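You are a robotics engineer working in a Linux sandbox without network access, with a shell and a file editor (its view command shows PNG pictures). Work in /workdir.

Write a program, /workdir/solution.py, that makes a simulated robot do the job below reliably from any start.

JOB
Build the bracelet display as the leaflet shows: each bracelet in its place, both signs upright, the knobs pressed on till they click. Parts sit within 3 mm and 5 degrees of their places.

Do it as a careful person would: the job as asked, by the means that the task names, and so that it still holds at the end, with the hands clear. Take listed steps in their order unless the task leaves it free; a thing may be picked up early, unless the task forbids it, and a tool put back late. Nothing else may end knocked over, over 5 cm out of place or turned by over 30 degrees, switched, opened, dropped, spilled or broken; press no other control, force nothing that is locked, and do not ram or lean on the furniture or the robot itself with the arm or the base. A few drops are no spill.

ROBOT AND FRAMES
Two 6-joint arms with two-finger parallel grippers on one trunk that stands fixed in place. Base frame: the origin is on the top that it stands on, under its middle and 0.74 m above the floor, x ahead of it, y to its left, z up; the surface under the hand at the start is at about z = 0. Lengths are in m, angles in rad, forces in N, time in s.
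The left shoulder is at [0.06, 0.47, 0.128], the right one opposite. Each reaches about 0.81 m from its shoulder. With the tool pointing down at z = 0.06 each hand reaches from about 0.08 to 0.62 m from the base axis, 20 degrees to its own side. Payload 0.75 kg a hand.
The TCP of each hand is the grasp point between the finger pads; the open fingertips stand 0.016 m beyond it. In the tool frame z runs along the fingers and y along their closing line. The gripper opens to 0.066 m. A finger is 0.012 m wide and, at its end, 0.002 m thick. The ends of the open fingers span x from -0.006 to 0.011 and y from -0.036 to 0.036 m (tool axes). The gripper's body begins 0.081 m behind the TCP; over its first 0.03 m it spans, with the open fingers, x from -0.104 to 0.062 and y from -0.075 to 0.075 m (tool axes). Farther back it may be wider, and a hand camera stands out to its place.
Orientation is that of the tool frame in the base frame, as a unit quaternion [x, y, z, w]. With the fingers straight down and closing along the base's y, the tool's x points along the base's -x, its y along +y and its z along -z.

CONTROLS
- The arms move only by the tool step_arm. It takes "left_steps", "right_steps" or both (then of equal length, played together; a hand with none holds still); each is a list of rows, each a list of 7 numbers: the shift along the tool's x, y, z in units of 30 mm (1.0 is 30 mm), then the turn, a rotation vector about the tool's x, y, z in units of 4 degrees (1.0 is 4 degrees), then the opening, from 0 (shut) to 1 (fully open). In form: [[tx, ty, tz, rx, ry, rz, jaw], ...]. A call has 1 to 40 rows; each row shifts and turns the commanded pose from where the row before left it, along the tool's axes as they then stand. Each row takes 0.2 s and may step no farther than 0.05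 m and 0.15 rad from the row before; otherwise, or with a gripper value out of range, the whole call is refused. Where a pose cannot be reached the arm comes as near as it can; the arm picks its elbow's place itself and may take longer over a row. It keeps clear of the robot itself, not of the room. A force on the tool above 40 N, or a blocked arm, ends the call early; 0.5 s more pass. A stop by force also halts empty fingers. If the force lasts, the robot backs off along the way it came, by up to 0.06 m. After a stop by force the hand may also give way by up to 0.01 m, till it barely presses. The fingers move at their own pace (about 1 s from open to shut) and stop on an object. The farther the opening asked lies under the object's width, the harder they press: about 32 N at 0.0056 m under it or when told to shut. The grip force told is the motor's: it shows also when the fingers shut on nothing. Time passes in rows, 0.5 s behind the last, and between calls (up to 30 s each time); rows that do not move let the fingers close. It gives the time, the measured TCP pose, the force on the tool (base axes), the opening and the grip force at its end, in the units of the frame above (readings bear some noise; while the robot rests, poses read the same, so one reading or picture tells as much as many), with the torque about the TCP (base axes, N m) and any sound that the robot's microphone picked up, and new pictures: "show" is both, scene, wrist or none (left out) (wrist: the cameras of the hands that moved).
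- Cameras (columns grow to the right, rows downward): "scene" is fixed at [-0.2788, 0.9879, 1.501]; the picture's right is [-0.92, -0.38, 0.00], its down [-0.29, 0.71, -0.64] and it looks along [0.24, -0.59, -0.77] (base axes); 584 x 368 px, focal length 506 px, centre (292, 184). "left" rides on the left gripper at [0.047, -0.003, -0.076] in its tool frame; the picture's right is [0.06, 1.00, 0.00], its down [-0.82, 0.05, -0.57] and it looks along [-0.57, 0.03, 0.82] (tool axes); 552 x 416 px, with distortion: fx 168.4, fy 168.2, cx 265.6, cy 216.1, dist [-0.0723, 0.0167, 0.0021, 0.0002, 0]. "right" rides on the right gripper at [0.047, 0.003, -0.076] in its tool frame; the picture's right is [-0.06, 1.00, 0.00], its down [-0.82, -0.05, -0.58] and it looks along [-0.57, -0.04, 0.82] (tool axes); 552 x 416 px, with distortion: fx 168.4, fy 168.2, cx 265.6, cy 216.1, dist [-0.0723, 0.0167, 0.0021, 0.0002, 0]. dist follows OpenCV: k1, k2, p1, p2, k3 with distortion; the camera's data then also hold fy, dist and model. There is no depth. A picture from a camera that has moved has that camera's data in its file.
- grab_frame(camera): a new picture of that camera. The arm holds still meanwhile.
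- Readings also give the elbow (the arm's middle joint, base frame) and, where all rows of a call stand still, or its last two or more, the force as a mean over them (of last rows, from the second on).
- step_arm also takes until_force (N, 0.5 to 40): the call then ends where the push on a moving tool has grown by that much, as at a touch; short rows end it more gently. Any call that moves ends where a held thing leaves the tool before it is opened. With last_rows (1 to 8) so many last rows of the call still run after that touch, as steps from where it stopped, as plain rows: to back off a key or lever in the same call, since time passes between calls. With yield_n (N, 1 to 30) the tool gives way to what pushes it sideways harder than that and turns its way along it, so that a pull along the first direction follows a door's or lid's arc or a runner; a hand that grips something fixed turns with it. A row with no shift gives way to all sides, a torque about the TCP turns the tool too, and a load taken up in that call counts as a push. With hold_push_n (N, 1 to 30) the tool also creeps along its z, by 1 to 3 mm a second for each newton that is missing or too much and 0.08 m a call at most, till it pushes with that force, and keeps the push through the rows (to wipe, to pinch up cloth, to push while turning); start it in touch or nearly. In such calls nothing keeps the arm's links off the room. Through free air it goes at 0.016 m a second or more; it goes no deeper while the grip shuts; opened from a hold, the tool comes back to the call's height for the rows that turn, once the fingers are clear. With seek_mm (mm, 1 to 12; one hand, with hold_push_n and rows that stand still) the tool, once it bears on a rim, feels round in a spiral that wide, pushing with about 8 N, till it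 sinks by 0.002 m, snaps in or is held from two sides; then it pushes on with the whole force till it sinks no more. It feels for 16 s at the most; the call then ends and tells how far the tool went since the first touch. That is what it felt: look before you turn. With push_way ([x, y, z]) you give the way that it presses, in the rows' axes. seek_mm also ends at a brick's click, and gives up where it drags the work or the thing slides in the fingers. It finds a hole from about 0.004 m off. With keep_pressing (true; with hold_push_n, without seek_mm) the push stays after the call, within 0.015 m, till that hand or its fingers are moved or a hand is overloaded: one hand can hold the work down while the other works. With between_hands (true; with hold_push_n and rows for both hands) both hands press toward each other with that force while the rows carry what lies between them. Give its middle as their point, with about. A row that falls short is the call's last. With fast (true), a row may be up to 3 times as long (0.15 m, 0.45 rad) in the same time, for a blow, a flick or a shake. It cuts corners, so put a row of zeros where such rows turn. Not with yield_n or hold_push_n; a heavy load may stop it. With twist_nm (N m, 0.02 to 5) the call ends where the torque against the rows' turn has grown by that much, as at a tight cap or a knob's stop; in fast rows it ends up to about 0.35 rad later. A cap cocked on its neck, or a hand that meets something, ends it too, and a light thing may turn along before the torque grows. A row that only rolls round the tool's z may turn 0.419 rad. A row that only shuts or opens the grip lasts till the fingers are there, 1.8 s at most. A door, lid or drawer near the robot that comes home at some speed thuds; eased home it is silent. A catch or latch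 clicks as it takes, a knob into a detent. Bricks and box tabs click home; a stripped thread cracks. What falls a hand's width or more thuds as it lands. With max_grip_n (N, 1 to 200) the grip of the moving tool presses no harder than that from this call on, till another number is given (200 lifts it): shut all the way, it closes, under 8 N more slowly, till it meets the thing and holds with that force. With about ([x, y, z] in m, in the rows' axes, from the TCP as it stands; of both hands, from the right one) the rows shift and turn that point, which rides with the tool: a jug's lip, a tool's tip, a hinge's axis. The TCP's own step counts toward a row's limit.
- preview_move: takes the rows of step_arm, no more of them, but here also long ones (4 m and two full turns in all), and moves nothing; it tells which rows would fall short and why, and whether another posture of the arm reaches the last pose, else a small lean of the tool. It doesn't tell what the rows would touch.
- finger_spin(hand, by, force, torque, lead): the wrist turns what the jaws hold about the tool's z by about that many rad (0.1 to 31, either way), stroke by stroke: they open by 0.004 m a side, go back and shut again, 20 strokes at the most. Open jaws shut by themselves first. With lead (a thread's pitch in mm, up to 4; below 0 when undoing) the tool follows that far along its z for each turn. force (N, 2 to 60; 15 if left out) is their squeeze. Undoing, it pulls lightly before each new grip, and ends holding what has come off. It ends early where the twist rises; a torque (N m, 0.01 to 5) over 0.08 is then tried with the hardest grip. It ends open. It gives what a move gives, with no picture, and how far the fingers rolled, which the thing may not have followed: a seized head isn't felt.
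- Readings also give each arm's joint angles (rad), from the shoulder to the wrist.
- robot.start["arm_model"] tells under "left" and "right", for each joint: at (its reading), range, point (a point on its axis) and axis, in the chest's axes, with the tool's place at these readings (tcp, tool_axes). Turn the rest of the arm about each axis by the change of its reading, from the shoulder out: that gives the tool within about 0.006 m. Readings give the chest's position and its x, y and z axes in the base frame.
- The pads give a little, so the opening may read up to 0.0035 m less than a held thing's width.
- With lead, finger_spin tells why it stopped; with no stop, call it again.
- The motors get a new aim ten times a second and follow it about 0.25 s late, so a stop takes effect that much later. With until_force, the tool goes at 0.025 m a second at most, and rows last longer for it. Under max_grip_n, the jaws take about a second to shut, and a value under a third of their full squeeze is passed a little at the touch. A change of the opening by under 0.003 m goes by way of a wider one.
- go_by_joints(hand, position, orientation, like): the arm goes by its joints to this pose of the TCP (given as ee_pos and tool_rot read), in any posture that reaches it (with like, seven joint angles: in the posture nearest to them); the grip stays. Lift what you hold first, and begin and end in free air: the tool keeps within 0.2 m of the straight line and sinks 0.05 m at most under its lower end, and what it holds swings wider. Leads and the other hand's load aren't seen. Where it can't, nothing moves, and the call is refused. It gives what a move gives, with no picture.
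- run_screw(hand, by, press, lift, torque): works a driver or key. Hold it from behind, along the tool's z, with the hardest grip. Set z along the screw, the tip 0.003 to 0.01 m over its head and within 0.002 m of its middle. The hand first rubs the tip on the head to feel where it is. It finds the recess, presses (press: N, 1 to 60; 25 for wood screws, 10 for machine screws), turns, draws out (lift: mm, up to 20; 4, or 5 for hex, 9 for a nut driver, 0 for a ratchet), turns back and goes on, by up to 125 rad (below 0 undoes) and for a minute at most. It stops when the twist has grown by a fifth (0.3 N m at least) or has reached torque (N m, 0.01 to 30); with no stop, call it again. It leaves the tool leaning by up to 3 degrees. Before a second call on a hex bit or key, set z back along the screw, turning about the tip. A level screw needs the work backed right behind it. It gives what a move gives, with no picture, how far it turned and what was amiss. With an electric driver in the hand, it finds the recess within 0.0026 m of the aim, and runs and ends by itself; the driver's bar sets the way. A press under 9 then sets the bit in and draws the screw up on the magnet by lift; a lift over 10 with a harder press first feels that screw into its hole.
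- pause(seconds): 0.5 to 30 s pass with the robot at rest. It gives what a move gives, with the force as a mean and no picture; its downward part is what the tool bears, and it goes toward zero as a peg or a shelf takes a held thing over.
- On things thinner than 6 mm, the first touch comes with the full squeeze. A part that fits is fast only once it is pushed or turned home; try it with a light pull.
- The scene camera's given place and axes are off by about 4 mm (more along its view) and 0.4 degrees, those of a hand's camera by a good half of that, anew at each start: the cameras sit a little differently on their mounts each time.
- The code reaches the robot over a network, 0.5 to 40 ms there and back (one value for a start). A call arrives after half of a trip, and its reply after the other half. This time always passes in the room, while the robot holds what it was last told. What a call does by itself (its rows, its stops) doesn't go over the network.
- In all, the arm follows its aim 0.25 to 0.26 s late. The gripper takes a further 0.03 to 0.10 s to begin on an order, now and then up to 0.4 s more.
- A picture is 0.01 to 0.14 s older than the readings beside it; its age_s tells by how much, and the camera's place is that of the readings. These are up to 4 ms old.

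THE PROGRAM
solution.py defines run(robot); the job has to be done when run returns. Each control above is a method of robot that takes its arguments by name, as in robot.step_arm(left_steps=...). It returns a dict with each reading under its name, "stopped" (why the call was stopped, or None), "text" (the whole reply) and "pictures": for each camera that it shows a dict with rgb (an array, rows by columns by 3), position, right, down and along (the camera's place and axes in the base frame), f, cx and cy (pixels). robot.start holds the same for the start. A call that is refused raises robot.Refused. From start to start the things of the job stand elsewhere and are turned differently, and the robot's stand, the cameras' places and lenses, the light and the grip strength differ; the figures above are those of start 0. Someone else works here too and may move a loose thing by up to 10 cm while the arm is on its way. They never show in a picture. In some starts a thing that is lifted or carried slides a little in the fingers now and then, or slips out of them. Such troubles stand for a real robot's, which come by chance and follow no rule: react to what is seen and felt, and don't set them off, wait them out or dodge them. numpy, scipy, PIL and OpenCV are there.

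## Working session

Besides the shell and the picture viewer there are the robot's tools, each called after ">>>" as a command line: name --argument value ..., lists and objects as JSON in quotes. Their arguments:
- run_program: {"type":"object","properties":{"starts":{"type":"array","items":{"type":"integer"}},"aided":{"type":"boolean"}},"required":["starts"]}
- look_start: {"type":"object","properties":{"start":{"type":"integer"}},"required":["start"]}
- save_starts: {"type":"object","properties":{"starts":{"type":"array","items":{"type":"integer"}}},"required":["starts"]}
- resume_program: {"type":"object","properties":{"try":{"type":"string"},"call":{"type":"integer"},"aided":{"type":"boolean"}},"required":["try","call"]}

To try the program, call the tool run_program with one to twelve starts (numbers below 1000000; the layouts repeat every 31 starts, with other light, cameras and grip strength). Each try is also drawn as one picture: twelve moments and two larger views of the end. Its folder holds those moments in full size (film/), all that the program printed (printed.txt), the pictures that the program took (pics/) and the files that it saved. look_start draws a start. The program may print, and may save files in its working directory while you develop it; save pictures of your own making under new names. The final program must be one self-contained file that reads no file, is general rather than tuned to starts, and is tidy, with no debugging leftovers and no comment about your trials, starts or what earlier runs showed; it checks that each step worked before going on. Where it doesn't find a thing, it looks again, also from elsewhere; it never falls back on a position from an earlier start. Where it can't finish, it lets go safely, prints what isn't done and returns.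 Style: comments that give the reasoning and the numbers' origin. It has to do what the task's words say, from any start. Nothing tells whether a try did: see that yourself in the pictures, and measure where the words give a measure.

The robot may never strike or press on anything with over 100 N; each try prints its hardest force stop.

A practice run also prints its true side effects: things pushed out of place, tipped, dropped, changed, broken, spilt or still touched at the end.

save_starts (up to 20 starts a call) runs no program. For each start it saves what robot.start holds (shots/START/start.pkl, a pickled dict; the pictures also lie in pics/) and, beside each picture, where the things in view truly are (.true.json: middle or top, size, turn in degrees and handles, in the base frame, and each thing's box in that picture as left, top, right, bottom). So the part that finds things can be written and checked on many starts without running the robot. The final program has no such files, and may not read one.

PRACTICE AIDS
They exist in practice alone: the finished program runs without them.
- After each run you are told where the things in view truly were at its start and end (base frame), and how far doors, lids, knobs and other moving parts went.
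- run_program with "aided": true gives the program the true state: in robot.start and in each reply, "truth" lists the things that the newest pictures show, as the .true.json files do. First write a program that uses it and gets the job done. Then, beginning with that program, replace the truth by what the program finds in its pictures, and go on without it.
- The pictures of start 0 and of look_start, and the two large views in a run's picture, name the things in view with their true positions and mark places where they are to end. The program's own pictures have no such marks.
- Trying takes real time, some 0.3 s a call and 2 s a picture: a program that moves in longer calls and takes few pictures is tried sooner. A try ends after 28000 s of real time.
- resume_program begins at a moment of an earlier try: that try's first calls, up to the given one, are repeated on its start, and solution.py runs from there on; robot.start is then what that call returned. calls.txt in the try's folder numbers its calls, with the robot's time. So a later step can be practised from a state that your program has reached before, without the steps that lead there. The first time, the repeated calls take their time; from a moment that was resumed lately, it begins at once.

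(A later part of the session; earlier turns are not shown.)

>>> run_program --starts '[230,232,234,236,238,240,242,244,246,248]' --aided true

```text
start 230: the program ran to its end; ended at 920 s after 736 calls; force stops 0; side effects: none; picture: runs/044_start230/film.png
truly, at the start (base frame, m): display base middle [0.376, -0.083, 0.022], turned -90.0 degrees; display roll middle [0.156, 0.245, 0.049], turned 173.0 degrees; display roll middle [0.451, -0.396, 0.049], turned 126.0 degrees; purple bracelet middle [0.061, -0.249, 0.009], turned 1.0 degrees; teal bracelet middle [0.138, 0.058, 0.009], turned -118.0 degrees; pink bracelet middle [0.449, -0.267, 0.009], turned 178.0 degrees; yellow bracelet middle [0.427, 0.12, 0.009], turned -4.0 degrees; white bracelet middle [0.312, 0.115, 0.009], turned 26.0 degrees; grey bracelet middle [0.325, -0.267, 0.009], turned 31.0 degrees; top bar middle [0.121, -0.108, 0.01], turned -120.0 degrees; header sign middle [0.259, -0.375, 0.035], turned -70.0 degrees; price sign middle [0.203, -0.396, 0.03], turned -70.0 degrees; brass knob middle [0.427, 0.254, 0.011], turned 4.0 degrees; brass knob middle [0.276, 0.217, 0.011], turned -139.0 degrees; hand crank middle [0.404, 0.32, 0.031], turned -180.0 degrees; bar rest middle [0.188, -0.153, 0.006], turned -61.0 degrees
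truly, at the end (base frame, m): display base middle [0.376, -0.083, 0.022], turned -90.0 degrees; display roll middle [0.389, -0.021, 0.071], turned -166.0 degrees; display roll middle [0.389, -0.144, 0.071], turned 131.0 degrees; purple bracelet middle [0.386, -0.022, 0.031], turned -156.0 degrees; teal bracelet middle [0.387, -0.143, 0.031], turned 155.0 degrees; pink bracelet middle [0.452, -0.123, 0.024], turned 172.0 degrees; yellow bracelet middle [0.427, 0.12, 0.009], turned -4.0 degrees; white bracelet middle [0.312, 0.115, 0.009], turned 26.0 degrees; grey bracelet middle [0.325, -0.267, 0.009], turned 31.0 degrees; top bar middle [0.121, -0.108, 0.01], turned -120.0 degrees; header sign middle [0.259, -0.375, 0.035], turned -70.0 degrees; price sign middle [0.203, -0.396, 0.03], turned -70.0 degrees; brass knob middle [0.427, 0.254, 0.011], turned 4.0 degrees; brass knob middle [0.276, 0.217, 0.011], turned -139.0 degrees; cover plate middle [0.26, 0.397, 0.013], turned -90.0 degrees; sign holder middle [0.231, -0.386, 0.01], turned -70.0 degrees

start 232: the program ran to its end; ended at 885 s after 742 calls; force stops 0; side effects: none; picture: runs/044_start232/film.png
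truly, at the start (base frame, m): display base middle [0.336, -0.08, 0.022], turned -86.0 degrees; display roll middle [0.09, 0.094, 0.049], turned 143.0 degrees; display roll middle [0.481, -0.104, 0.049], turned -152.0 degrees; purple bracelet middle [0.203, -0.253, 0.009], turned 48.0 degrees; teal bracelet middle [0.131, 0.278, 0.009], turned 113.0 degrees; pink bracelet middle [0.475, -0.2, 0.009], turned 101.0 degrees; yellow bracelet middle [0.295, 0.193, 0.009], turned 27.0 degrees; white bracelet middle [0.478, 0.184, 0.009], turned 169.0 degrees; grey bracelet middle [0.354, -0.341, 0.009], turned 101.0 degrees; top bar middle [0.172, 0.007, 0.022], turned 100.0 degrees; header sign middle [0.241, -0.365, 0.035], turned -84.0 degrees; price sign middle [0.181, -0.371, 0.03], turned -84.0 degrees; brass knob middle [0.38, 0.196, 0.011], turned -83.0 degrees; brass knob middle [0.44, 0.012, 0.011], turned -142.0 degrees; bar rest middle [0.196, -0.024, 0.006], turned -77.0 degrees; hand crank middle [0.404, 0.32, 0.031], turned -180.0 degrees
truly, at the end (base frame, m): display base middle [0.337, -0.081, 0.022], turned -86.0 degrees; display roll middle [0.346, -0.018, 0.071], turned 144.0 degrees; display roll middle [0.354, -0.142, 0.071], turned -161.0 degrees; purple bracelet middle [0.345, -0.019, 0.031], turned -151.0 degrees; teal bracelet middle [0.35, -0.141, 0.031], turned 159.0 degrees; pink bracelet middle [0.344, -0.018, 0.049], turned -176.0 degrees; yellow bracelet middle [0.351, -0.142, 0.049], turned -176.0 degrees; white bracelet middle [0.344, -0.017, 0.067], turned 159.0 degrees; grey bracelet middle [0.352, -0.143, 0.067], turned -151.0 degrees; top bar middle [0.282, -0.048, 0.037], turned -10.0 degrees; header sign middle [0.241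, -0.365, 0.035], turned -84.0 degrees; price sign middle [0.181, -0.371, 0.03], turned -84.0 degrees; brass knob middle [0.38, 0.196, 0.011], turned -83.0 degrees; brass knob middle [0.44, 0.012, 0.011], turned -142.0 degrees; cover plate middle [0.26, 0.397, 0.013], turned -90.0 degrees; sign holder middle [0.211, -0.368, 0.01], turned -84.0 degrees

start 234: the program ran to its end; ended at 853 s after 734 calls; force stops 2, the hardest at 42 N; side effects: none; picture: runs/044_start234/film.png
truly, at the start (base frame, m): display base middle [0.348, -0.082, 0.022], turned -88.0 degrees; display roll middle [0.138, 0.242, 0.049], turned -130.0 degrees; display roll middle [0.474, -0.066, 0.049], turned 142.0 degrees; purple bracelet middle [0.34, -0.453, 0.009], turned -148.0 degrees; teal bracelet middle [0.331, 0.117, 0.009], turned 143.0 degrees; pink bracelet middle [0.535, -0.362, 0.009], turned 125.0 degrees; yellow bracelet middle [0.126, 0.137, 0.009], turned -119.0 degrees; white bracelet middle [0.437, 0.183, 0.009], turned -87.0 degrees; grey bracelet middle [0.175, -0.267, 0.009], turned -155.0 degrees; top bar middle [0.133, -0.103, 0.019], turned 47.0 degrees; header sign middle [0.345, -0.313, 0.035], turned -58.0 degrees; price sign middle [0.294, -0.345, 0.03], turned -58.0 degrees; brass knob middle [0.477, 0.099, 0.011], turned 153.0 degrees; brass knob middle [0.159, 0.021, 0.011], turned 54.0 degrees; hand crank middle [0.404, 0.32, 0.031], turned -180.0 degrees; sign holder middle [0.32, -0.329, 0.01], turned -58.0 degrees
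truly, at the end (base frame, m): display base middle [0.348, -0.082, 0.022], turned -88.0 degrees; display roll middle [0.359, -0.019, 0.071], turned -104.0 degrees; display roll middle [0.364, -0.144, 0.071], turned 101.0 degrees; purple bracelet middle [0.357, -0.022, 0.031], turned -151.0 degrees; teal bracelet middle [0.361, -0.143, 0.031], turned 158.0 degrees; pink bracelet middle [0.205, -0.062, 0.02], turned -4.0 degrees; yellow bracelet middle [0.126, 0.137, 0.009], turned -119.0 degrees; white bracelet middle [0.437, 0.183, 0.009], turned -87.0 degrees; grey bracelet middle [0.175, -0.267, 0.009], turned -155.0 degrees; top bar middle [0.133, -0.113, 0.016], turned 37.0 degrees; header sign middle [0.345, -0.313, 0.035], turned -58.0 degrees; price sign middle [0.294, -0.345, 0.03], turned -58.0 degrees; brass knob middle [0.477, 0.099, 0.011], turned 153.0 degrees; brass knob middle [0.16, 0.022, 0.011], turned 57.0 degrees; cover plate middle [0.26, 0.397, 0.013], turned -90.0 degrees; cord hook middle [0.39, 0.475, 0.029], turned -90.0 degrees

start 236: the program ran to its end; ended at 1323 s after 1063 calls; force stops 0; side effects: none; picture: runs/044_start236/film.png
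truly, at the start (base frame, m): display base middle [0.369, -0.073, 0.022], turned -86.0 degrees; display roll middle [0.276, 0.258, 0.049], turned 98.0 degrees; display roll middle [0.481, -0.113, 0.049], turned 165.0 degrees; purple bracelet middle [0.48, -0.377, 0.009], turned 44.0 degrees; teal bracelet middle [0.081, 0.086, 0.009], turned -108.0 degrees; pink bracelet middle [0.469, -0.27, 0.009], turned -82.0 degrees; yellow bracelet middle [0.195, 0.157, 0.009], turned -26.0 degrees; white bracelet middle [0.232, 0.056, 0.009], turned 163.0 degrees; grey bracelet middle [0.226, -0.42, 0.009], turned -141.0 degrees; top bar middle [0.119, -0.085, 0.01], turned -68.0 degrees; header sign middle [0.33, -0.265, 0.035], turned -81.0 degrees; price sign middle [0.271, -0.274, 0.03], turned -81.0 degrees; brass knob middle [0.388, 0.176, 0.011], turned 35.0 degrees; brass knob middle [0.323, 0.143, 0.011], turned -180.0 degrees; sign holder middle [0.301, -0.27, 0.01], turned -81.0 degrees; bar rest middle [0.21, -0.08, 0.006], turned -90.0 degrees
truly, at the end (base frame, m): display base middle [0.369, -0.073, 0.022], turned -86.0 degrees; display roll middle [0.379, -0.011, 0.071], turned 127.0 degrees; display roll middle [0.387, -0.134, 0.071], turned 160.0 degrees; purple bracelet middle [0.377, -0.012, 0.031], turned -152.0 degrees; teal bracelet middle [0.385, -0.136, 0.031], turned 160.0 degrees; pink bracelet middle [0.377, -0.01, 0.049], turned -178.0 degrees; yellow bracelet middle [0.384, -0.134, 0.049], turned -176.0 degrees; white bracelet middle [0.377, -0.01, 0.067], turned 158.0 degrees; grey bracelet middle [0.385, -0.135, 0.067], turned -150.0 degrees; top bar middle [0.383, -0.073, 0.11], turned 93.0 degrees; header sign middle [0.33, -0.265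, 0.035], turned -81.0 degrees; price sign middle [0.271, -0.274, 0.03], turned -81.0 degrees; brass knob middle [0.379, -0.011, 0.121], turned -53.0 degrees; brass knob middle [0.387, -0.134, 0.121], turned -135.0 degrees; cover plate middle [0.26, 0.397, 0.013], turned -90.0 degrees; cord hook middle [0.39, 0.425, 0.029], turned -90.0 degrees

start 238: the program ran to its end; ended at 1152 s after 1020 calls; force stops 0; side effects: none; picture: runs/044_start238/film.png
truly, at the start (base frame, m): display base middle [0.398, -0.089, 0.022], turned -91.0 degrees; display roll middle [0.329, 0.085, 0.049], turned 125.0 degrees; display roll middle [0.5, -0.312, 0.049], turned 19.0 degrees; purple bracelet middle [0.239, -0.196, 0.009], turned 153.0 degrees; teal bracelet middle [0.068, 0.101, 0.009], turned 102.0 degrees; pink bracelet middle [0.39, -0.464, 0.009], turned 86.0 degrees; yellow bracelet middle [0.421, 0.099, 0.009], turned -19.0 degrees; white bracelet middle [0.187, 0.062, 0.009], turned 153.0 degrees; grey bracelet middle [0.397, -0.285, 0.009], turned 180.0 degrees; top bar middle [0.106, -0.098, 0.01], turned -95.0 degrees; header sign middle [0.301, -0.334, 0.035], turned -119.0 degrees; price sign middle [0.248, -0.305, 0.03], turned -119.0 degrees; brass knob middle [0.467, 0.178, 0.011], turned -153.0 degrees; brass knob middle [0.188, 0.241, 0.011], turned -26.0 degrees; bar rest middle [0.21, -0.08, 0.006], turned -90.0 degrees; hand crank middle [0.404, 0.32, 0.031], turned -180.0 degrees
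truly, at the end (base frame, m): display base middle [0.398, -0.088, 0.022], turned -89.0 degrees; display roll middle [0.411, -0.025, 0.071], turned -180.0 degrees; display roll middle [0.412, -0.15, 0.071], turned -13.0 degrees; purple bracelet middle [0.409, -0.027, 0.031], turned -154.0 degrees; teal bracelet middle [0.41, -0.149, 0.031], turned 156.0 degrees; pink bracelet middle [0.408, -0.026, 0.049], turned -179.0 degrees; yellow bracelet middle [0.409, -0.15, 0.049], turned -180.0 degrees; white bracelet middle [0.408, -0.025, 0.067], turned 155.0 degrees; grey bracelet middle [0.409, -0.152, 0.067], turned -154.0 degrees; top bar middle [0.411, -0.087, 0.11], turned 90.0 degrees; header sign middle [0.301, -0.334, 0.035], turned -119.0 degrees; price sign middle [0.248, -0.305, 0.03], turned -119.0 degrees; brass knob middle [0.412, -0.15, 0.121], turned -165.0 degrees; brass knob middle [0.411, -0.025, 0.121], turned -139.0 degrees; cover plate middle [0.26, 0.397, 0.013], turned -90.0 degrees; cord hook middle [0.39, 0.375, 0.029], turned -90.0 degrees

start 240: the program ran to its end; ended at 806 s after 655 calls; force stops 0; side effects: none; picture: runs/044_start240/film.png
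truly, at the start (base frame, m): display base middle [0.337, -0.079, 0.022], turned -91.0 degrees; display roll middle [0.145, 0.225, 0.049], turned -14.0 degrees; display roll middle [0.449, -0.099, 0.049], turned 163.0 degrees; purple bracelet middle [0.091, -0.234, 0.009], turned -25.0 degrees; teal bracelet middle [0.22, 0.035, 0.009], turned 0.0 degrees; pink bracelet middle [0.449, -0.266, 0.009], turned 21.0 degrees; yellow bracelet middle [0.407, 0.114, 0.009], turned 65.0 degrees; white bracelet middle [0.284, 0.144, 0.009], turned -6.0 degrees; grey bracelet middle [0.387, -0.438, 0.009], turned 59.0 degrees; top bar middle [0.13, -0.093, 0.01], turned -85.0 degrees; header sign middle [0.291, -0.371, 0.035], turned -117.0 degrees; price sign middle [0.238, -0.344, 0.03], turned -117.0 degrees; brass knob middle [0.147, 0.079, 0.011], turned 151.0 degrees; brass knob middle [0.215, 0.15, 0.011], turned 28.0 degrees; sign holder middle [0.265, -0.358, 0.01], turned -117.0 degrees; bar rest middle [0.21, -0.08, 0.006], turned -90.0 degrees
truly, at the end (base frame, m): display base middle [0.337, -0.079, 0.022], turned -91.0 degrees; display roll middle [0.352, -0.017, 0.071], turned 27.0 degrees; display roll middle [0.35, -0.142, 0.071], turned 80.0 degrees; purple bracelet middle [0.349, -0.019, 0.031], turned -155.0 degrees; teal bracelet middle [0.347, -0.14, 0.031], turned 154.0 degrees; pink bracelet middle [0.424, -0.108, 0.02], turned 105.0 degrees; yellow bracelet middle [0.407, 0.114, 0.009], turned 65.0 degrees; white bracelet middle [0.284, 0.144, 0.009], turned -6.0 degrees; grey bracelet middle [0.387, -0.438, 0.009], turned 59.0 degrees; top bar middle [0.13, -0.093, 0.01], turned -85.0 degrees; header sign middle [0.291, -0.371, 0.035],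 turned -117.0 degrees; price sign middle [0.238, -0.344, 0.03], turned -117.0 degrees; brass knob middle [0.147, 0.079, 0.011], turned 151.0 degrees; brass knob middle [0.215, 0.15, 0.011], turned 28.0 degrees; cover plate middle [0.26, 0.397, 0.013], turned -90.0 degrees; sign holder middle [0.265, -0.358, 0.01], turned -117.0 degrees

start 242: the program ran to its end; ended at 1156 s after 996 calls; force stops 0; side effects: none; picture: runs/044_start242/film.png
truly, at the start (base frame, m): display base middle [0.355, -0.104, 0.022], turned -92.0 degrees; display roll middle [0.389, 0.237, 0.049], turned -72.0 degrees; display roll middle [0.573, -0.401, 0.049], turned 162.0 degrees; purple bracelet middle [0.134, -0.233, 0.009], turned 158.0 degrees; teal bracelet middle [0.058, 0.104, 0.009], turned -166.0 degrees; pink bracelet middle [0.474, -0.196, 0.009], turned -75.0 degrees; yellow bracelet middle [0.394, 0.094, 0.009], turned 26.0 degrees; white bracelet middle [0.236, 0.094, 0.009], turned -88.0 degrees; grey bracelet middle [0.417, -0.362, 0.009], turned -61.0 degrees; top bar middle [0.162, -0.028, 0.017], turned -38.0 degrees; header sign middle [0.259, -0.397, 0.035], turned -107.0 degrees; price sign middle [0.202, -0.379, 0.03], turned -107.0 degrees; brass knob middle [0.406, 0.177, 0.011], turned 163.0 degrees; brass knob middle [0.309, 0.265, 0.011], turned 133.0 degrees; sign holder middle [0.23, -0.388, 0.01], turned -107.0 degrees; bar rest middle [0.174, -0.021, 0.006], turned -89.0 degrees
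truly, at the end (base frame, m): display base middle [0.355, -0.104, 0.022], turned -92.0 degrees; display roll middle [0.371, -0.043, 0.071], turned -53.0 degrees; display roll middle [0.367, -0.167, 0.071], turned 146.0 degrees; purple bracelet middle [0.369, -0.045, 0.031], turned -157.0 degrees; teal bracelet middle [0.365, -0.165, 0.031], turned 153.0 degrees; pink bracelet middle [0.369, -0.043, 0.049], turned 177.0 degrees; yellow bracelet middle [0.365, -0.165, 0.049], turned 178.0 degrees; white bracelet middle [0.367, -0.041, 0.067], turned 153.0 degrees; grey bracelet middle [0.365, -0.167, 0.067], turned -156.0 degrees; top bar middle [0.369, -0.106, 0.11], turned -92.0 degrees; header sign middle [0.259, -0.397, 0.035], turned -107.0 degrees; price sign middle [0.202, -0.379, 0.03], turned -107.0 degrees; brass knob middle [0.367, -0.167, 0.121], turned -68.0 degrees; brass knob middle [0.371, -0.043, 0.121], turned -131.0 degrees; sign holder middle [0.23, -0.388, 0.01], turned -107.0 degrees; cover plate middle [0.26, 0.397, 0.013], turned -90.0 degrees

start 244: the program ran to its end; ended at 1453 s after 1256 calls; force stops 0; side effects: none; picture: runs/044_start244/film.png
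truly, at the start (base frame, m): display base middle [0.355, -0.027, 0.022], turned 85.0 degrees; display roll middle [0.265, 0.197, 0.049], turned -77.0 degrees; display roll middle [0.237, -0.188, 0.049], turned 147.0 degrees; purple bracelet middle [0.128, -0.215, 0.009], turned 21.0 degrees; teal bracelet middle [0.169, 0.138, 0.009], turned 115.0 degrees; pink bracelet middle [0.379, -0.334, 0.009], turned -8.0 degrees; yellow bracelet middle [0.571, 0.184, 0.009], turned 1.0 degrees; white bracelet middle [0.401, 0.206, 0.009], turned -178.0 degrees; grey bracelet middle [0.519, -0.345, 0.009], turned 5.0 degrees; top bar middle [0.129, -0.024, 0.01], turned -44.0 degrees; header sign middle [0.221, -0.366, 0.035], turned -72.0 degrees; price sign middle [0.164, -0.385, 0.03], turned -72.0 degrees; brass knob middle [0.494, -0.082, 0.011], turned -77.0 degrees; brass knob middle [0.474, 0.079, 0.011], turned 158.0 degrees; bar rest middle [0.224, -0.069, 0.006], turned -71.0 degrees; hand crank middle [0.404, 0.32, 0.031], turned -180.0 degrees
truly, at the end (base frame, m):

start 246: the program ran to its end; ended at 899 s after 756 calls; force stops 0; side effects: none; picture: runs/044_start246/film.png
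truly, at the start (base frame, m): display base middle [0.37, -0.08, 0.022], turned -89.0 degrees; display roll middle [0.22, 0.206, 0.049], turned 88.0 degrees; display roll middle [0.368, -0.479, 0.049], turned -40.0 degrees; purple bracelet middle [0.232, -0.227, 0.009], turned -58.0 degrees; teal bracelet middle [0.136, 0.092, 0.009], turned -72.0 degrees; pink bracelet middle [0.379, -0.291, 0.009], turned 44.0 degrees; yellow bracelet middle [0.413, 0.114, 0.009], turned -6.0 degrees; white bracelet middle [0.313, 0.167, 0.009], turned -22.0 degrees; grey bracelet middle [0.112, -0.26, 0.009], turned -9.0 degrees; top bar middle [0.162, -0.033, 0.013], turned -2.0 degrees; header sign middle [0.29, -0.36, 0.035], turned -90.0 degrees; price sign middle [0.23, -0.36, 0.03], turned -90.0 degrees; brass knob middle [0.221, 0.049, 0.011], turned -174.0 degrees; brass knob middle [0.06, 0.056, 0.011], turned -9.0 degrees; bar rest middle [0.202, -0.046, 0.006], turned -78.0 degrees; leaflet middle [0.607, -0.035, 0.133], turned -88.0 degrees
truly, at the end (base frame, m): display base middle [0.369, -0.08, 0.022], turned -89.0 degrees; display roll middle [0.383, -0.017, 0.071], turned 133.0 degrees; display roll middle [0.385, -0.141, 0.071], turned -143.0 degrees; purple bracelet middle [0.385, -0.018, 0.031], turned -149.0 degrees; teal bracelet middle [0.387, -0.142, 0.031], turned 153.0 degrees; pink bracelet middle [0.384, -0.017, 0.049], turned -177.0 degrees; yellow bracelet middle [0.387, -0.142, 0.049], turned 177.0 degrees; white bracelet middle [0.382, -0.014, 0.067], turned 159.0 degrees; grey bracelet middle [0.386, -0.144, 0.067], turned -158.0 degrees; top bar middle [0.339, -0.077, 0.032], turned -90.0 degrees; header sign middle [0.29, -0.36, 0.035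], turned -90.0 degrees; price sign middle [0.23, -0.36, 0.03], turned -90.0 degrees; brass knob middle [0.221, 0.049, 0.011], turned -174.0 degrees; brass knob middle [0.06, 0.056, 0.011], turned -9.0 degrees; cover plate middle [0.26, 0.397, 0.013], turned -90.0 degrees; cord hook middle [0.39, 0.475, 0.029], turned -90.0 degrees

start 248: the program ran to its end; ended at 893 s after 772 calls; force stops 0; side effects: none; picture: runs/044_start248/film.png
truly, at the start (base frame, m): display base middle [0.36, -0.08, 0.022], turned -90.0 degrees; display roll middle [0.28, 0.149, 0.049], turned 65.0 degrees; display roll middle [0.48, -0.207, 0.049], turned -15.0 degrees; purple bracelet middle [0.018, -0.137, 0.009], turned -16.0 degrees; teal bracelet middle [0.471, 0.236, 0.009], turned -14.0 degrees; pink bracelet middle [0.482, -0.449, 0.009], turned 26.0 degrees; yellow bracelet middle [0.455, 0.115, 0.009], turned -117.0 degrees; white bracelet middle [0.174, 0.138, 0.009], turned -90.0 degrees; grey bracelet middle [0.36, -0.271, 0.009], turned 23.0 degrees; top bar middle [0.2, -0.119, 0.019], turned 149.0 degrees; header sign middle [0.211, -0.382, 0.035], turned -115.0 degrees; price sign middle [0.156, -0.357, 0.03], turned -115.0 degrees; brass knob middle [0.354, 0.223, 0.011], turned -119.0 degrees; brass knob middle [0.237, 0.022, 0.011], turned 61.0 degrees; bar rest middle [0.193, -0.1, 0.006], turned -78.0 degrees; hand crank middle [0.404, 0.32, 0.031], turned -180.0 degrees
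truly, at the end (base frame, m): display base middle [0.36, -0.08, 0.022], turned -90.0 degrees; display roll middle [0.374, -0.018, 0.071], turned 95.0 degrees; display roll middle [0.374, -0.142, 0.071], turned -147.0 degrees; purple bracelet middle [0.371, -0.02, 0.031], turned -154.0 degrees; teal bracelet middle [0.372, -0.141, 0.031], turned 155.0 degrees; pink bracelet middle [0.371, -0.019, 0.049], turned 180.0 degrees; yellow bracelet middle [0.371, -0.142, 0.049], turned 180.0 degrees; white bracelet middle [0.371, -0.018, 0.067], turned 155.0 degrees; grey bracelet middle [0.372, -0.142, 0.067], turned -154.0 degrees; top bar middle [0.374, -0.08, 0.11], turned -90.0 degrees; header sign middle [0.211, -0.382, 0.035], turned -115.0 degrees; price sign middle [0.156, -0.357, 0.03], turned -115.0 degrees; brass knob middle [0.374, -0.018, 0.121], turned -50.0 degrees; brass knob middle [0.374, -0.142, 0.121], turned -2.0 degrees; cover plate middle [0.26, 0.397, 0.013], turned -90.0 degrees; cord hook middle [0.39, 0.475, 0.029], turned -90.0 degrees
```

```bash
cd /workdir && cp tmp/solution_043.py solution.py; for d in runs/044_*; do echo "== $d"; grep '^!!' $d/out.txt | cut -c4-110 | uniq | head -24; grep VERDICT $d/out.txt | cut -c1-230; done
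```

```text
== runs/044_start230
find leaflet False
DROP display roll 2 14 [448.5 -311.1 178.8]
display roll: injected drop
find display roll [455.4 -388.3 2.0] T[-1.4 -1.3 -2.0]
DROP pink bracelet 7 15 [420.7 -50.5 186.9]
pink bracelet: injected drop
find pink bracelet [451.7 -117.9 0.0] T[-4.8 1.2 16.7]y175t30
pink bracelet: it isn't in the fingers
find pink bracelet [452.1 -115.2 0.0] T[-4.2 -4.6 16.7]y177t29
pink bracelet: it isn't in the fingers
find pink bracelet [455.3 -114.9 0.0] T[-4.4 -3.8 15.7]y172t27
pink bracelet: it isn't where it was
find pink bracelet [455.3 -114.9 0.0] T[-4.4 -3.8 15.7]y172t27
pink bracelet: it isn't where it was
find pink bracelet [455.3 -114.9 0.0] T[-4.4 -3.8 15.7]y172t27
pink bracelet: it isn't where it was
find pink bracelet [455.1 -114.9 0.0] T[-4.2 -3.8 15.7]y172t27
pink bracelet: it isn't where it was
find pink bracelet [455.1 -114.7 0.0] T[-4.2 -4.0 15.7]y172t27
pink bracelet: it isn't where it was
find pink bracelet [455.1 -114.7 0.0] T[-4.2 -4.0 15.7]y172t27
pink bracelet: it isn't where it was
find pink bracelet [455.5 -115.1 0.0] T[-4.6 -3.6 15.7]y172t27
pink bracelet: it isn't where it was
VERDICT disp 1.0/0/-0/0 disp 1.4/0/-0/0 purp 1.3/0/-1/0 teal 0.8/0/0/0 pink 121.3/-42/-8/27 yell 267.4/-40/176/0 whit 157.0/-58/-129/0 grey 140.8/-58/-174/0 top  270.2/-100/-30/0 bras 263.9/-110/-0/0 bras 379.5/-110/-0/0 pric 338.
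== runs/044_start232
DROP display roll 5 7 [353.6 -150.9 130.7]
display roll: injected drop
display roll: it isn't where it was
find display roll [381.4 -139.4 22.0] T[-0.0 1.1 -0.0]
teal bracelet: it isn't where it was
find teal bracelet [79.1 321.6 0.0] T[2.4 2.1 3.3]y2
DROP pink bracelet 5 15 [409.1 -83.3 170.2]
pink bracelet: injected drop
find pink bracelet [443.0 -131.1 0.0] T[-0.4 0.7 -1.3]y-0
DROP top bar 18 30 [325.1 -64.3 233.6]
top bar: injected drop
find top bar [377.2 -60.6 26.6] T[-91.5 10.4 1.2]y72t83
top bar: no grasp is in reach and clear
find top bar [385.4 -111.9 18.1] T[-99.7 59.0 9.8]y78t83
top bar: no grasp is in reach and clear
find top bar [384.6 -51.0 3.1] T[-103.1 0.3 25.5]y74t83
top bar: no grasp is in reach and clear
find top bar [385.0 -91.3 16.8] T[-99.3 39.4 11.0]y76t83
top bar: it isn't in the fingers
find top bar [381.8 -78.2 26.6] T[-95.7 25.4 1.3]y78t83
top bar: no grasp is in reach and clear
find top bar [381.9 -46.5 17.4] T[-96.4 -4.7 10.3]y75t83
top bar: no grasp is in reach and clear
find top bar [383.4 -97.1 21.0] T[-97.8 47.0 6.8]y74t83
VERDICT disp 0.7/0/0/0 disp 1.3/0/-0/0 purp 1.2/0/0/0 teal 2.5/0/0/0 pink 0.5/0/0/0 yell 1.3/0/0/0 whit 0.2/0/0/0 grey 0.7/0/0/0 top  76.0/-79/76/85 bras 98.1/-110/0/0 bras 175.6/-110/0/0 pric 307.8/-12/2/0 head 305.5/-100/2/0
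== runs/044_start234
DROP display roll 1 7 [400.1 -119.6 139.8]
display roll: injected drop
find display roll [463.0 -79.5 0.9] T[-0.7 0.2 -0.8]
pink bracelet: the fingers are held up
DROP pink bracelet 10 17 [351.2 -30.3 196.1]
pink bracelet: injected drop
pink bracelet: it isn't where it was
find pink bracelet False
find pink bracelet [187.2 9.0 0.0] T[-4.1 -25.8 26.2]y-3t90
pink bracelet: it isn't in the fingers
find pink bracelet [182.9 -44.5 0.0] T[-3.9 23.7 25.3]y-6t90
pink bracelet: it isn't where it was
find pink bracelet False
find pink bracelet [181.7 -41.3 0.0] T[-2.7 20.5 25.3]y-6t90
pink bracelet: it isn't where it was
find pink bracelet [173.3 2.9 0.0] T[6.6 -21.5 25.3]y40t90
pink bracelet: stopped in row 1 (right hand): the force on the tool passed its limit at 41 N (the readings 
pink bracelet: it isn't where it was
find pink bracelet [234.8 -0.4 0.0] T[-3.8 -21.9 21.1]y-3t90
pink bracelet: it has been moved
pink bracelet: stopped in row 1 (right hand): the force on the tool passed its limit at 42 N (the readings 
pink bracelet: it isn't where it was
find pink bracelet [210.0 -56.9 0.0] T[2.7 -0.3 14.4]y-0t32
pink bracelet: it has been moved
VERDICT disp 1.0/0/-0/0 disp 0.5/0/-0/0 purp 1.0/0/2/0 teal 0.7/0/1/0 pink 163.4/-47/174/25 yell 369.0/-40/59/0 whit 219.5/-58/116/0 grey 222.9/-58/-2/0 top  231.1/-100/-55/5 bras 166.7/-110/0/0 bras 262.8/-110/-0/0 pric 261.6/-12
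== runs/044_start236
DROP display roll 4 5 [386.6 -135.1 127.8]
display roll: injected drop
display roll: it isn't where it was
find display roll False
find display roll [421.5 -95.3 18.4] T[2.5 -7.1 6.8]t113
display roll: it isn't where it was
find display roll [422.0 -105.0 19.6] T[1.2 -4.6 5.4]t113
display roll: it isn't where it was
find display roll [422.1 -104.8 19.5] T[1.1 -4.6 5.6]t113
display roll: it isn't where it was
find display roll [421.9 -108.7 19.8] T[1.2 -4.0 5.2]t113
display roll: it isn't where it was
find display roll False
find display roll [494.8 -98.5 18.3] T[13.5 18.8 6.9]t113
display roll: it isn't where it was
find display roll False
find display roll [422.2 -94.1 18.3] T[1.9 -8.3 6.8]t113
display roll: it isn't where it was
find display roll [422.0 -107.3 19.7] T[1.1 -4.3 5.2]t113
display roll: it isn't where it was
find display roll [421.7 -108.8 19.7] T[1.5 -4.5 5.3]t113
display roll: it isn't where it was
find display roll False
find display roll [423.4 -109.7 18.7] T[-0.2 -4.1 6.3]t113
VERDICT disp 0.9/0/0/0 disp 0.3/0/0/0 purp 1.1/0/-1/0 teal? pink 1.4/0/-2/180 yell 0.3/0/0/0 whit 1.5/0/-1/0 grey 0.5/0/1/0 top  1.0/0/-1/0 bras 0.9/0/0/0 bras 0.3/0/-0/0 pric 205.0/-12/5/0 head 200.1/-100/5/0
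== runs/044_start238
DROP display roll 9 11 [407.9 -147.7 129.0]
display roll: injected drop
display roll: it isn't where it was
find display roll [490.2 -129.3 18.8] T[0.1 1.4 0.0]t90
display roll: no grasp is in reach and clear
find display roll [490.4 -128.4 19.2] T[-0.0 0.4 -0.4]t90
DROP pink bracelet 6 20 [465.5 -267.6 155.0]
pink bracelet: injected drop
find pink bracelet [454.0 -355.0 0.0] T[-2.2 -0.6 1.2]y-1
DROP top bar 16 26 [359.7 -63.7 190.4]
top bar: injected drop
find top bar [304.5 -44.1 17.3] T[1.2 0.2 0.2]y-1t18
DROP brass knob 6 21 [302.0 126.6 118.8]
brass knob: injected drop
find brass knob [376.4 239.4 19.6] T[2.8 0.1 0.5]t158
DROP brass knob 5 16 [293.8 -61.4 152.3]
brass knob: injected drop
find brass knob [275.2 43.8 10.4] T[-0.3 3.3 0.9]t90
RESULT  240.6/-12/-30/0 head 270.1/-100/-30/0
Not done: price sign, header sign
VERDICT disp 0.8/0/-0/0 disp 1.1/0/0/0 purp 0.8/0/0/0 teal 0.6/0/0/0 pink 0.2/0/0/0 yell 1.1/0/-1/0 whit 0.5/0/-1/0 grey 1.7/0/0/0 top  1.3/0/-1/0 bras 0.8/0/-0/0 bras 1.1/0/-0/0 pric 240.6/-12/-30/0 head 270.1/-100/-30/0
== runs/044_start240
DROP display roll 4 6 [345.0 -147.9 126.1]
display roll: injected drop
display roll: it isn't where it was
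find display roll [376.3 -128.9 23.8] T[-0.1 -0.2 -1.1]
DROP pink bracelet 13 24 [390.8 -76.2 176.4]
pink bracelet: injected drop
find pink bracelet [410.3 -112.1 0.0] T[1.0 -3.1 15.9]y15t28
pink bracelet: it isn't in the fingers
find pink bracelet [412.3 -111.2 0.0] T[1.2 -5.0 14.9]y10t27
pink bracelet: it isn't in the fingers
find pink bracelet [414.2 -113.7 0.0] T[1.5 -5.5 14.9]y9t26
pink bracelet: it has been moved
pink bracelet: it isn't where it was
find pink bracelet [413.8 -113.6 0.0] T[1.9 -5.6 14.9]y10t26
pink bracelet: it isn't in the fingers
find pink bracelet [417.1 -110.6 0.0] T[1.5 -4.6 13.9]y5t24
pink bracelet: it isn't in the fingers
find pink bracelet [419.9 -110.4 0.0] T[0.6 -4.8 12.9]y6t23
pink bracelet: it isn't in the fingers
find pink bracelet [423.1 -108.1 0.0] T[0.4 -5.1 11.9]y4t22
pink bracelet: it isn't where it was
find pink bracelet [423.0 -108.4 0.0] T[0.6 -4.8 11.9]y4t22
pink bracelet: it isn't where it was
find pink bracelet [423.0 -108.3 0.0] T[0.6 -4.9 11.9]y4t22
VERDICT disp 0.3/0/-0/0 disp 0.8/0/0/0 purp 0.6/0/1/0 teal 0.2/0/0/0 pink 118.5/-43/-74/22 yell 258.6/-40/-114/0 whit 176.5/-58/-160/0 grey 301.4/-58/-145/0 top  221.4/-100/6/0 bras 216.3/-110/-0/0 bras 299.5/-110/0/0 pric 271.3/-
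== runs/044_start242
DROP display roll 1 16 [482.2 -360.6 168.5]
display roll: injected drop
find display roll [550.3 -408.6 -1.4] T[1.3 1.0 2.0]
purple bracelet: it isn't where it was
find purple bracelet [238.1 -226.5 0.0] T[1.9 -2.3 0.8]y-1
teal bracelet: the fingers are held up
DROP pink bracelet 12 18 [375.6 -45.2 210.1]
pink bracelet: injected drop
pink bracelet: it isn't where it was
find pink bracelet [451.6 -132.0 0.0] T[-1.5 2.1 9.6]y-14t160
DROP top bar 7 11 [374.8 -111.9 165.1]
top bar: injected drop
top bar: it isn't where it was
find top bar [516.9 -115.8 -0.8] T[0.4 -1.0 -0.2]y1
DROP brass knob 16 19 [370.7 -34.3 147.6]
brass knob: injected drop
brass knob: it isn't where it was
find brass knob [498.3 -57.9 11.2] T[2.0 1.5 0.1]t90
DROP brass knob 39 46 [366.6 -174.0 194.0]
brass knob: injected drop
brass knob: it isn't where it was
find brass knob [273.1 -171.3 10.6] T[0.6 0.2 -0.0]t90
RESULT  297.1/-12/-15/0 head 312.5/-100/-15/0
Not done: price sign, header sign
VERDICT disp 0.5/0/-0/0 disp 0.6/0/-0/0 purp 1.4/0/0/0 teal 0.8/0/0/0 pink 1.1/0/-1/180 yell 1.8/0/0/0 whit 1.5/0/0/0 grey 1.1/0/1/0 top  1.5/0/0/0 bras 0.5/0/0/0 bras 0.6/0/-0/0 pric 297.1/-12/-15/0 head 312.5/-100/-15/0
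== runs/044_start244
DROP display roll 10 25 [308.4 98.3 163.4]
display roll: injected drop
find display roll [253.0 82.1 18.3] T[-0.8 -0.9 0.3]t90
pink bracelet: it has been moved
pink bracelet: it isn't where it was
find pink bracelet [321.3 -321.7 0.0] T[-2.7 1.5 -1.2]y-1
DROP pink bracelet 6 14 [356.6 -158.3 181.2]
pink bracelet: injected drop
find pink bracelet [350.5 -230.6 0.0] T[-3.0 -0.4 -0.9]y-3
DROP top bar 3 13 [253.0 -8.8 170.6]
top bar: injected drop
find top bar [402.2 -1.6 10.8] T[-230.7 1.1 -5.8]y-84t130
top bar: no grasp is in reach and clear
find top bar [367.5 -127.7 31.7] T[-190.6 128.3 -28.2]y8t130
top bar: no grasp is in reach and clear
find top bar [222.1 -10.2 10.2] T[-45.4 9.9 -6.8]y-0t130
top bar: no grasp is in reach and clear
find top bar [175.3 -2.7 9.0] T[1.6 -5.3 -3.1]y-1t130
top bar: it isn't in the fingers
find top bar [175.7 -16.0 14.2] T[1.1 -0.2 -10.7]y0t175
top bar: it isn't in the fingers
find top bar [178.4 -3.7 11.0] T[1.3 -1.0 -7.6]y-0t167
top bar: it isn't in the fingers
find top bar [178.6 -17.9 12.3] T[1.3 -0.2 -8.9]y-0t174
VERDICT disp 0.8/0/0/0 disp 0.5/0/-0/0 purp 0.8/0/1/0 teal 1.1/0/-2/0 pink 1.6/0/0/0 yell 1.0/0/1/0 whit 1.2/0/-2/0 grey 1.2/0/-1/0 top  171.8/-100/-68/179 bras 216.0/-110/-0/0 bras 133.0/-110/-0/0 pric 425.5/-12/23/0 head 360.5/-
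== runs/044_start246
DROP display roll 2 15 [396.3 -391.2 140.1]
display roll: injected drop
find display roll [370.4 -453.4 1.6] T[3.6 -1.1 -3.2]
DROP pink bracelet 10 25 [401.7 -115.8 213.2]
pink bracelet: injected drop
find pink bracelet [460.8 -151.5 0.0] T[0.6 0.7 -0.4]y-1t180
yellow bracelet: it has been moved
yellow bracelet: it isn't where it was
find yellow bracelet [144.0 90.2 0.0] T[1.5 -0.1 1.1]y-0
DROP top bar 13 16 [376.8 -84.3 164.6]
top bar: injected drop
top bar: it isn't where it was
find top bar [405.2 -56.9 8.7] T[-81.1 -26.5 20.7]y-1t155
top bar: no grasp is in reach and clear
find top bar [320.5 -51.0 20.5] T[8.1 -34.3 7.5]y-7t155
top bar: no grasp is in reach and clear
find top bar [406.7 -65.9 13.8] T[-77.3 -17.3 14.0]y-1t155
top bar: no grasp is in reach and clear
find top bar [317.4 -36.6 15.8] T[11.2 -48.5 12.2]y-6t155
top bar: no grasp is in reach and clear
find top bar [322.0 -37.9 19.5] T[12.2 -45.7 9.6]y-2t155
top bar: no grasp is in reach and clear
find top bar False
find top bar [406.9 -82.9 14.5] T[-77.5 -0.3 13.3]y-1t155
VERDICT disp 1.3/0/-0/0 disp 1.2/0/0/0 purp 5.8/0/5/0 teal 5.8/0/-3/0 pink 5.2/0/2/180 yell 5.9/0/-4/0 whit 3.9/0/3/0 grey 4.8/0/-4/0 top  44.1/-78/-1/180 bras 174.2/-110/0/0 bras 251.0/-110/0/0 pric 294.8/-12/-1/0 head 295.3/-100
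== runs/044_start248
DROP display roll 2 5 [367.9 -144.9 130.0]
display roll: injected drop
display roll: it isn't where it was
find display roll [442.7 -126.4 18.7] T[-0.0 0.7 -0.4]t90
DROP pink bracelet 9 32 [493.9 -280.6 149.7]
pink bracelet: injected drop
find pink bracelet [480.1 -318.8 0.0] T[2.4 1.4 1.3]y0
DROP top bar 4 13 [317.4 -79.7 177.9]
top bar: injected drop
find top bar [260.6 -83.9 11.9] T[1.2 -1.6 1.8]y0t14
DROP brass knob 2 17 [379.7 172.7 128.0]
brass knob: injected drop
find brass knob [351.5 219.3 0.5] T[1.3 0.0 -0.1]
DROP brass knob 14 47 [300.2 -40.7 135.9]
brass knob: injected drop
find brass knob [286.7 -30.4 0.3] T[-0.9 0.4 -0.4]
RESULT  319.6/-12/-25/0 head 343.2/-100/-25/0
Not done: price sign, header sign
VERDICT disp 0.0/0/0/0 disp 0.0/0/0/0 purp 0.7/0/1/0 teal 0.8/0/0/0 pink 1.0/0/0/0 yell 0.0/0/0/0 whit 1.3/0/0/0 grey 1.5/0/1/0 top  0.0/0/0/0 bras 0.0/0/-0/0 bras 0.0/0/-0/0 pric 319.6/-12/-25/0 head 343.2/-100/-25/0
```

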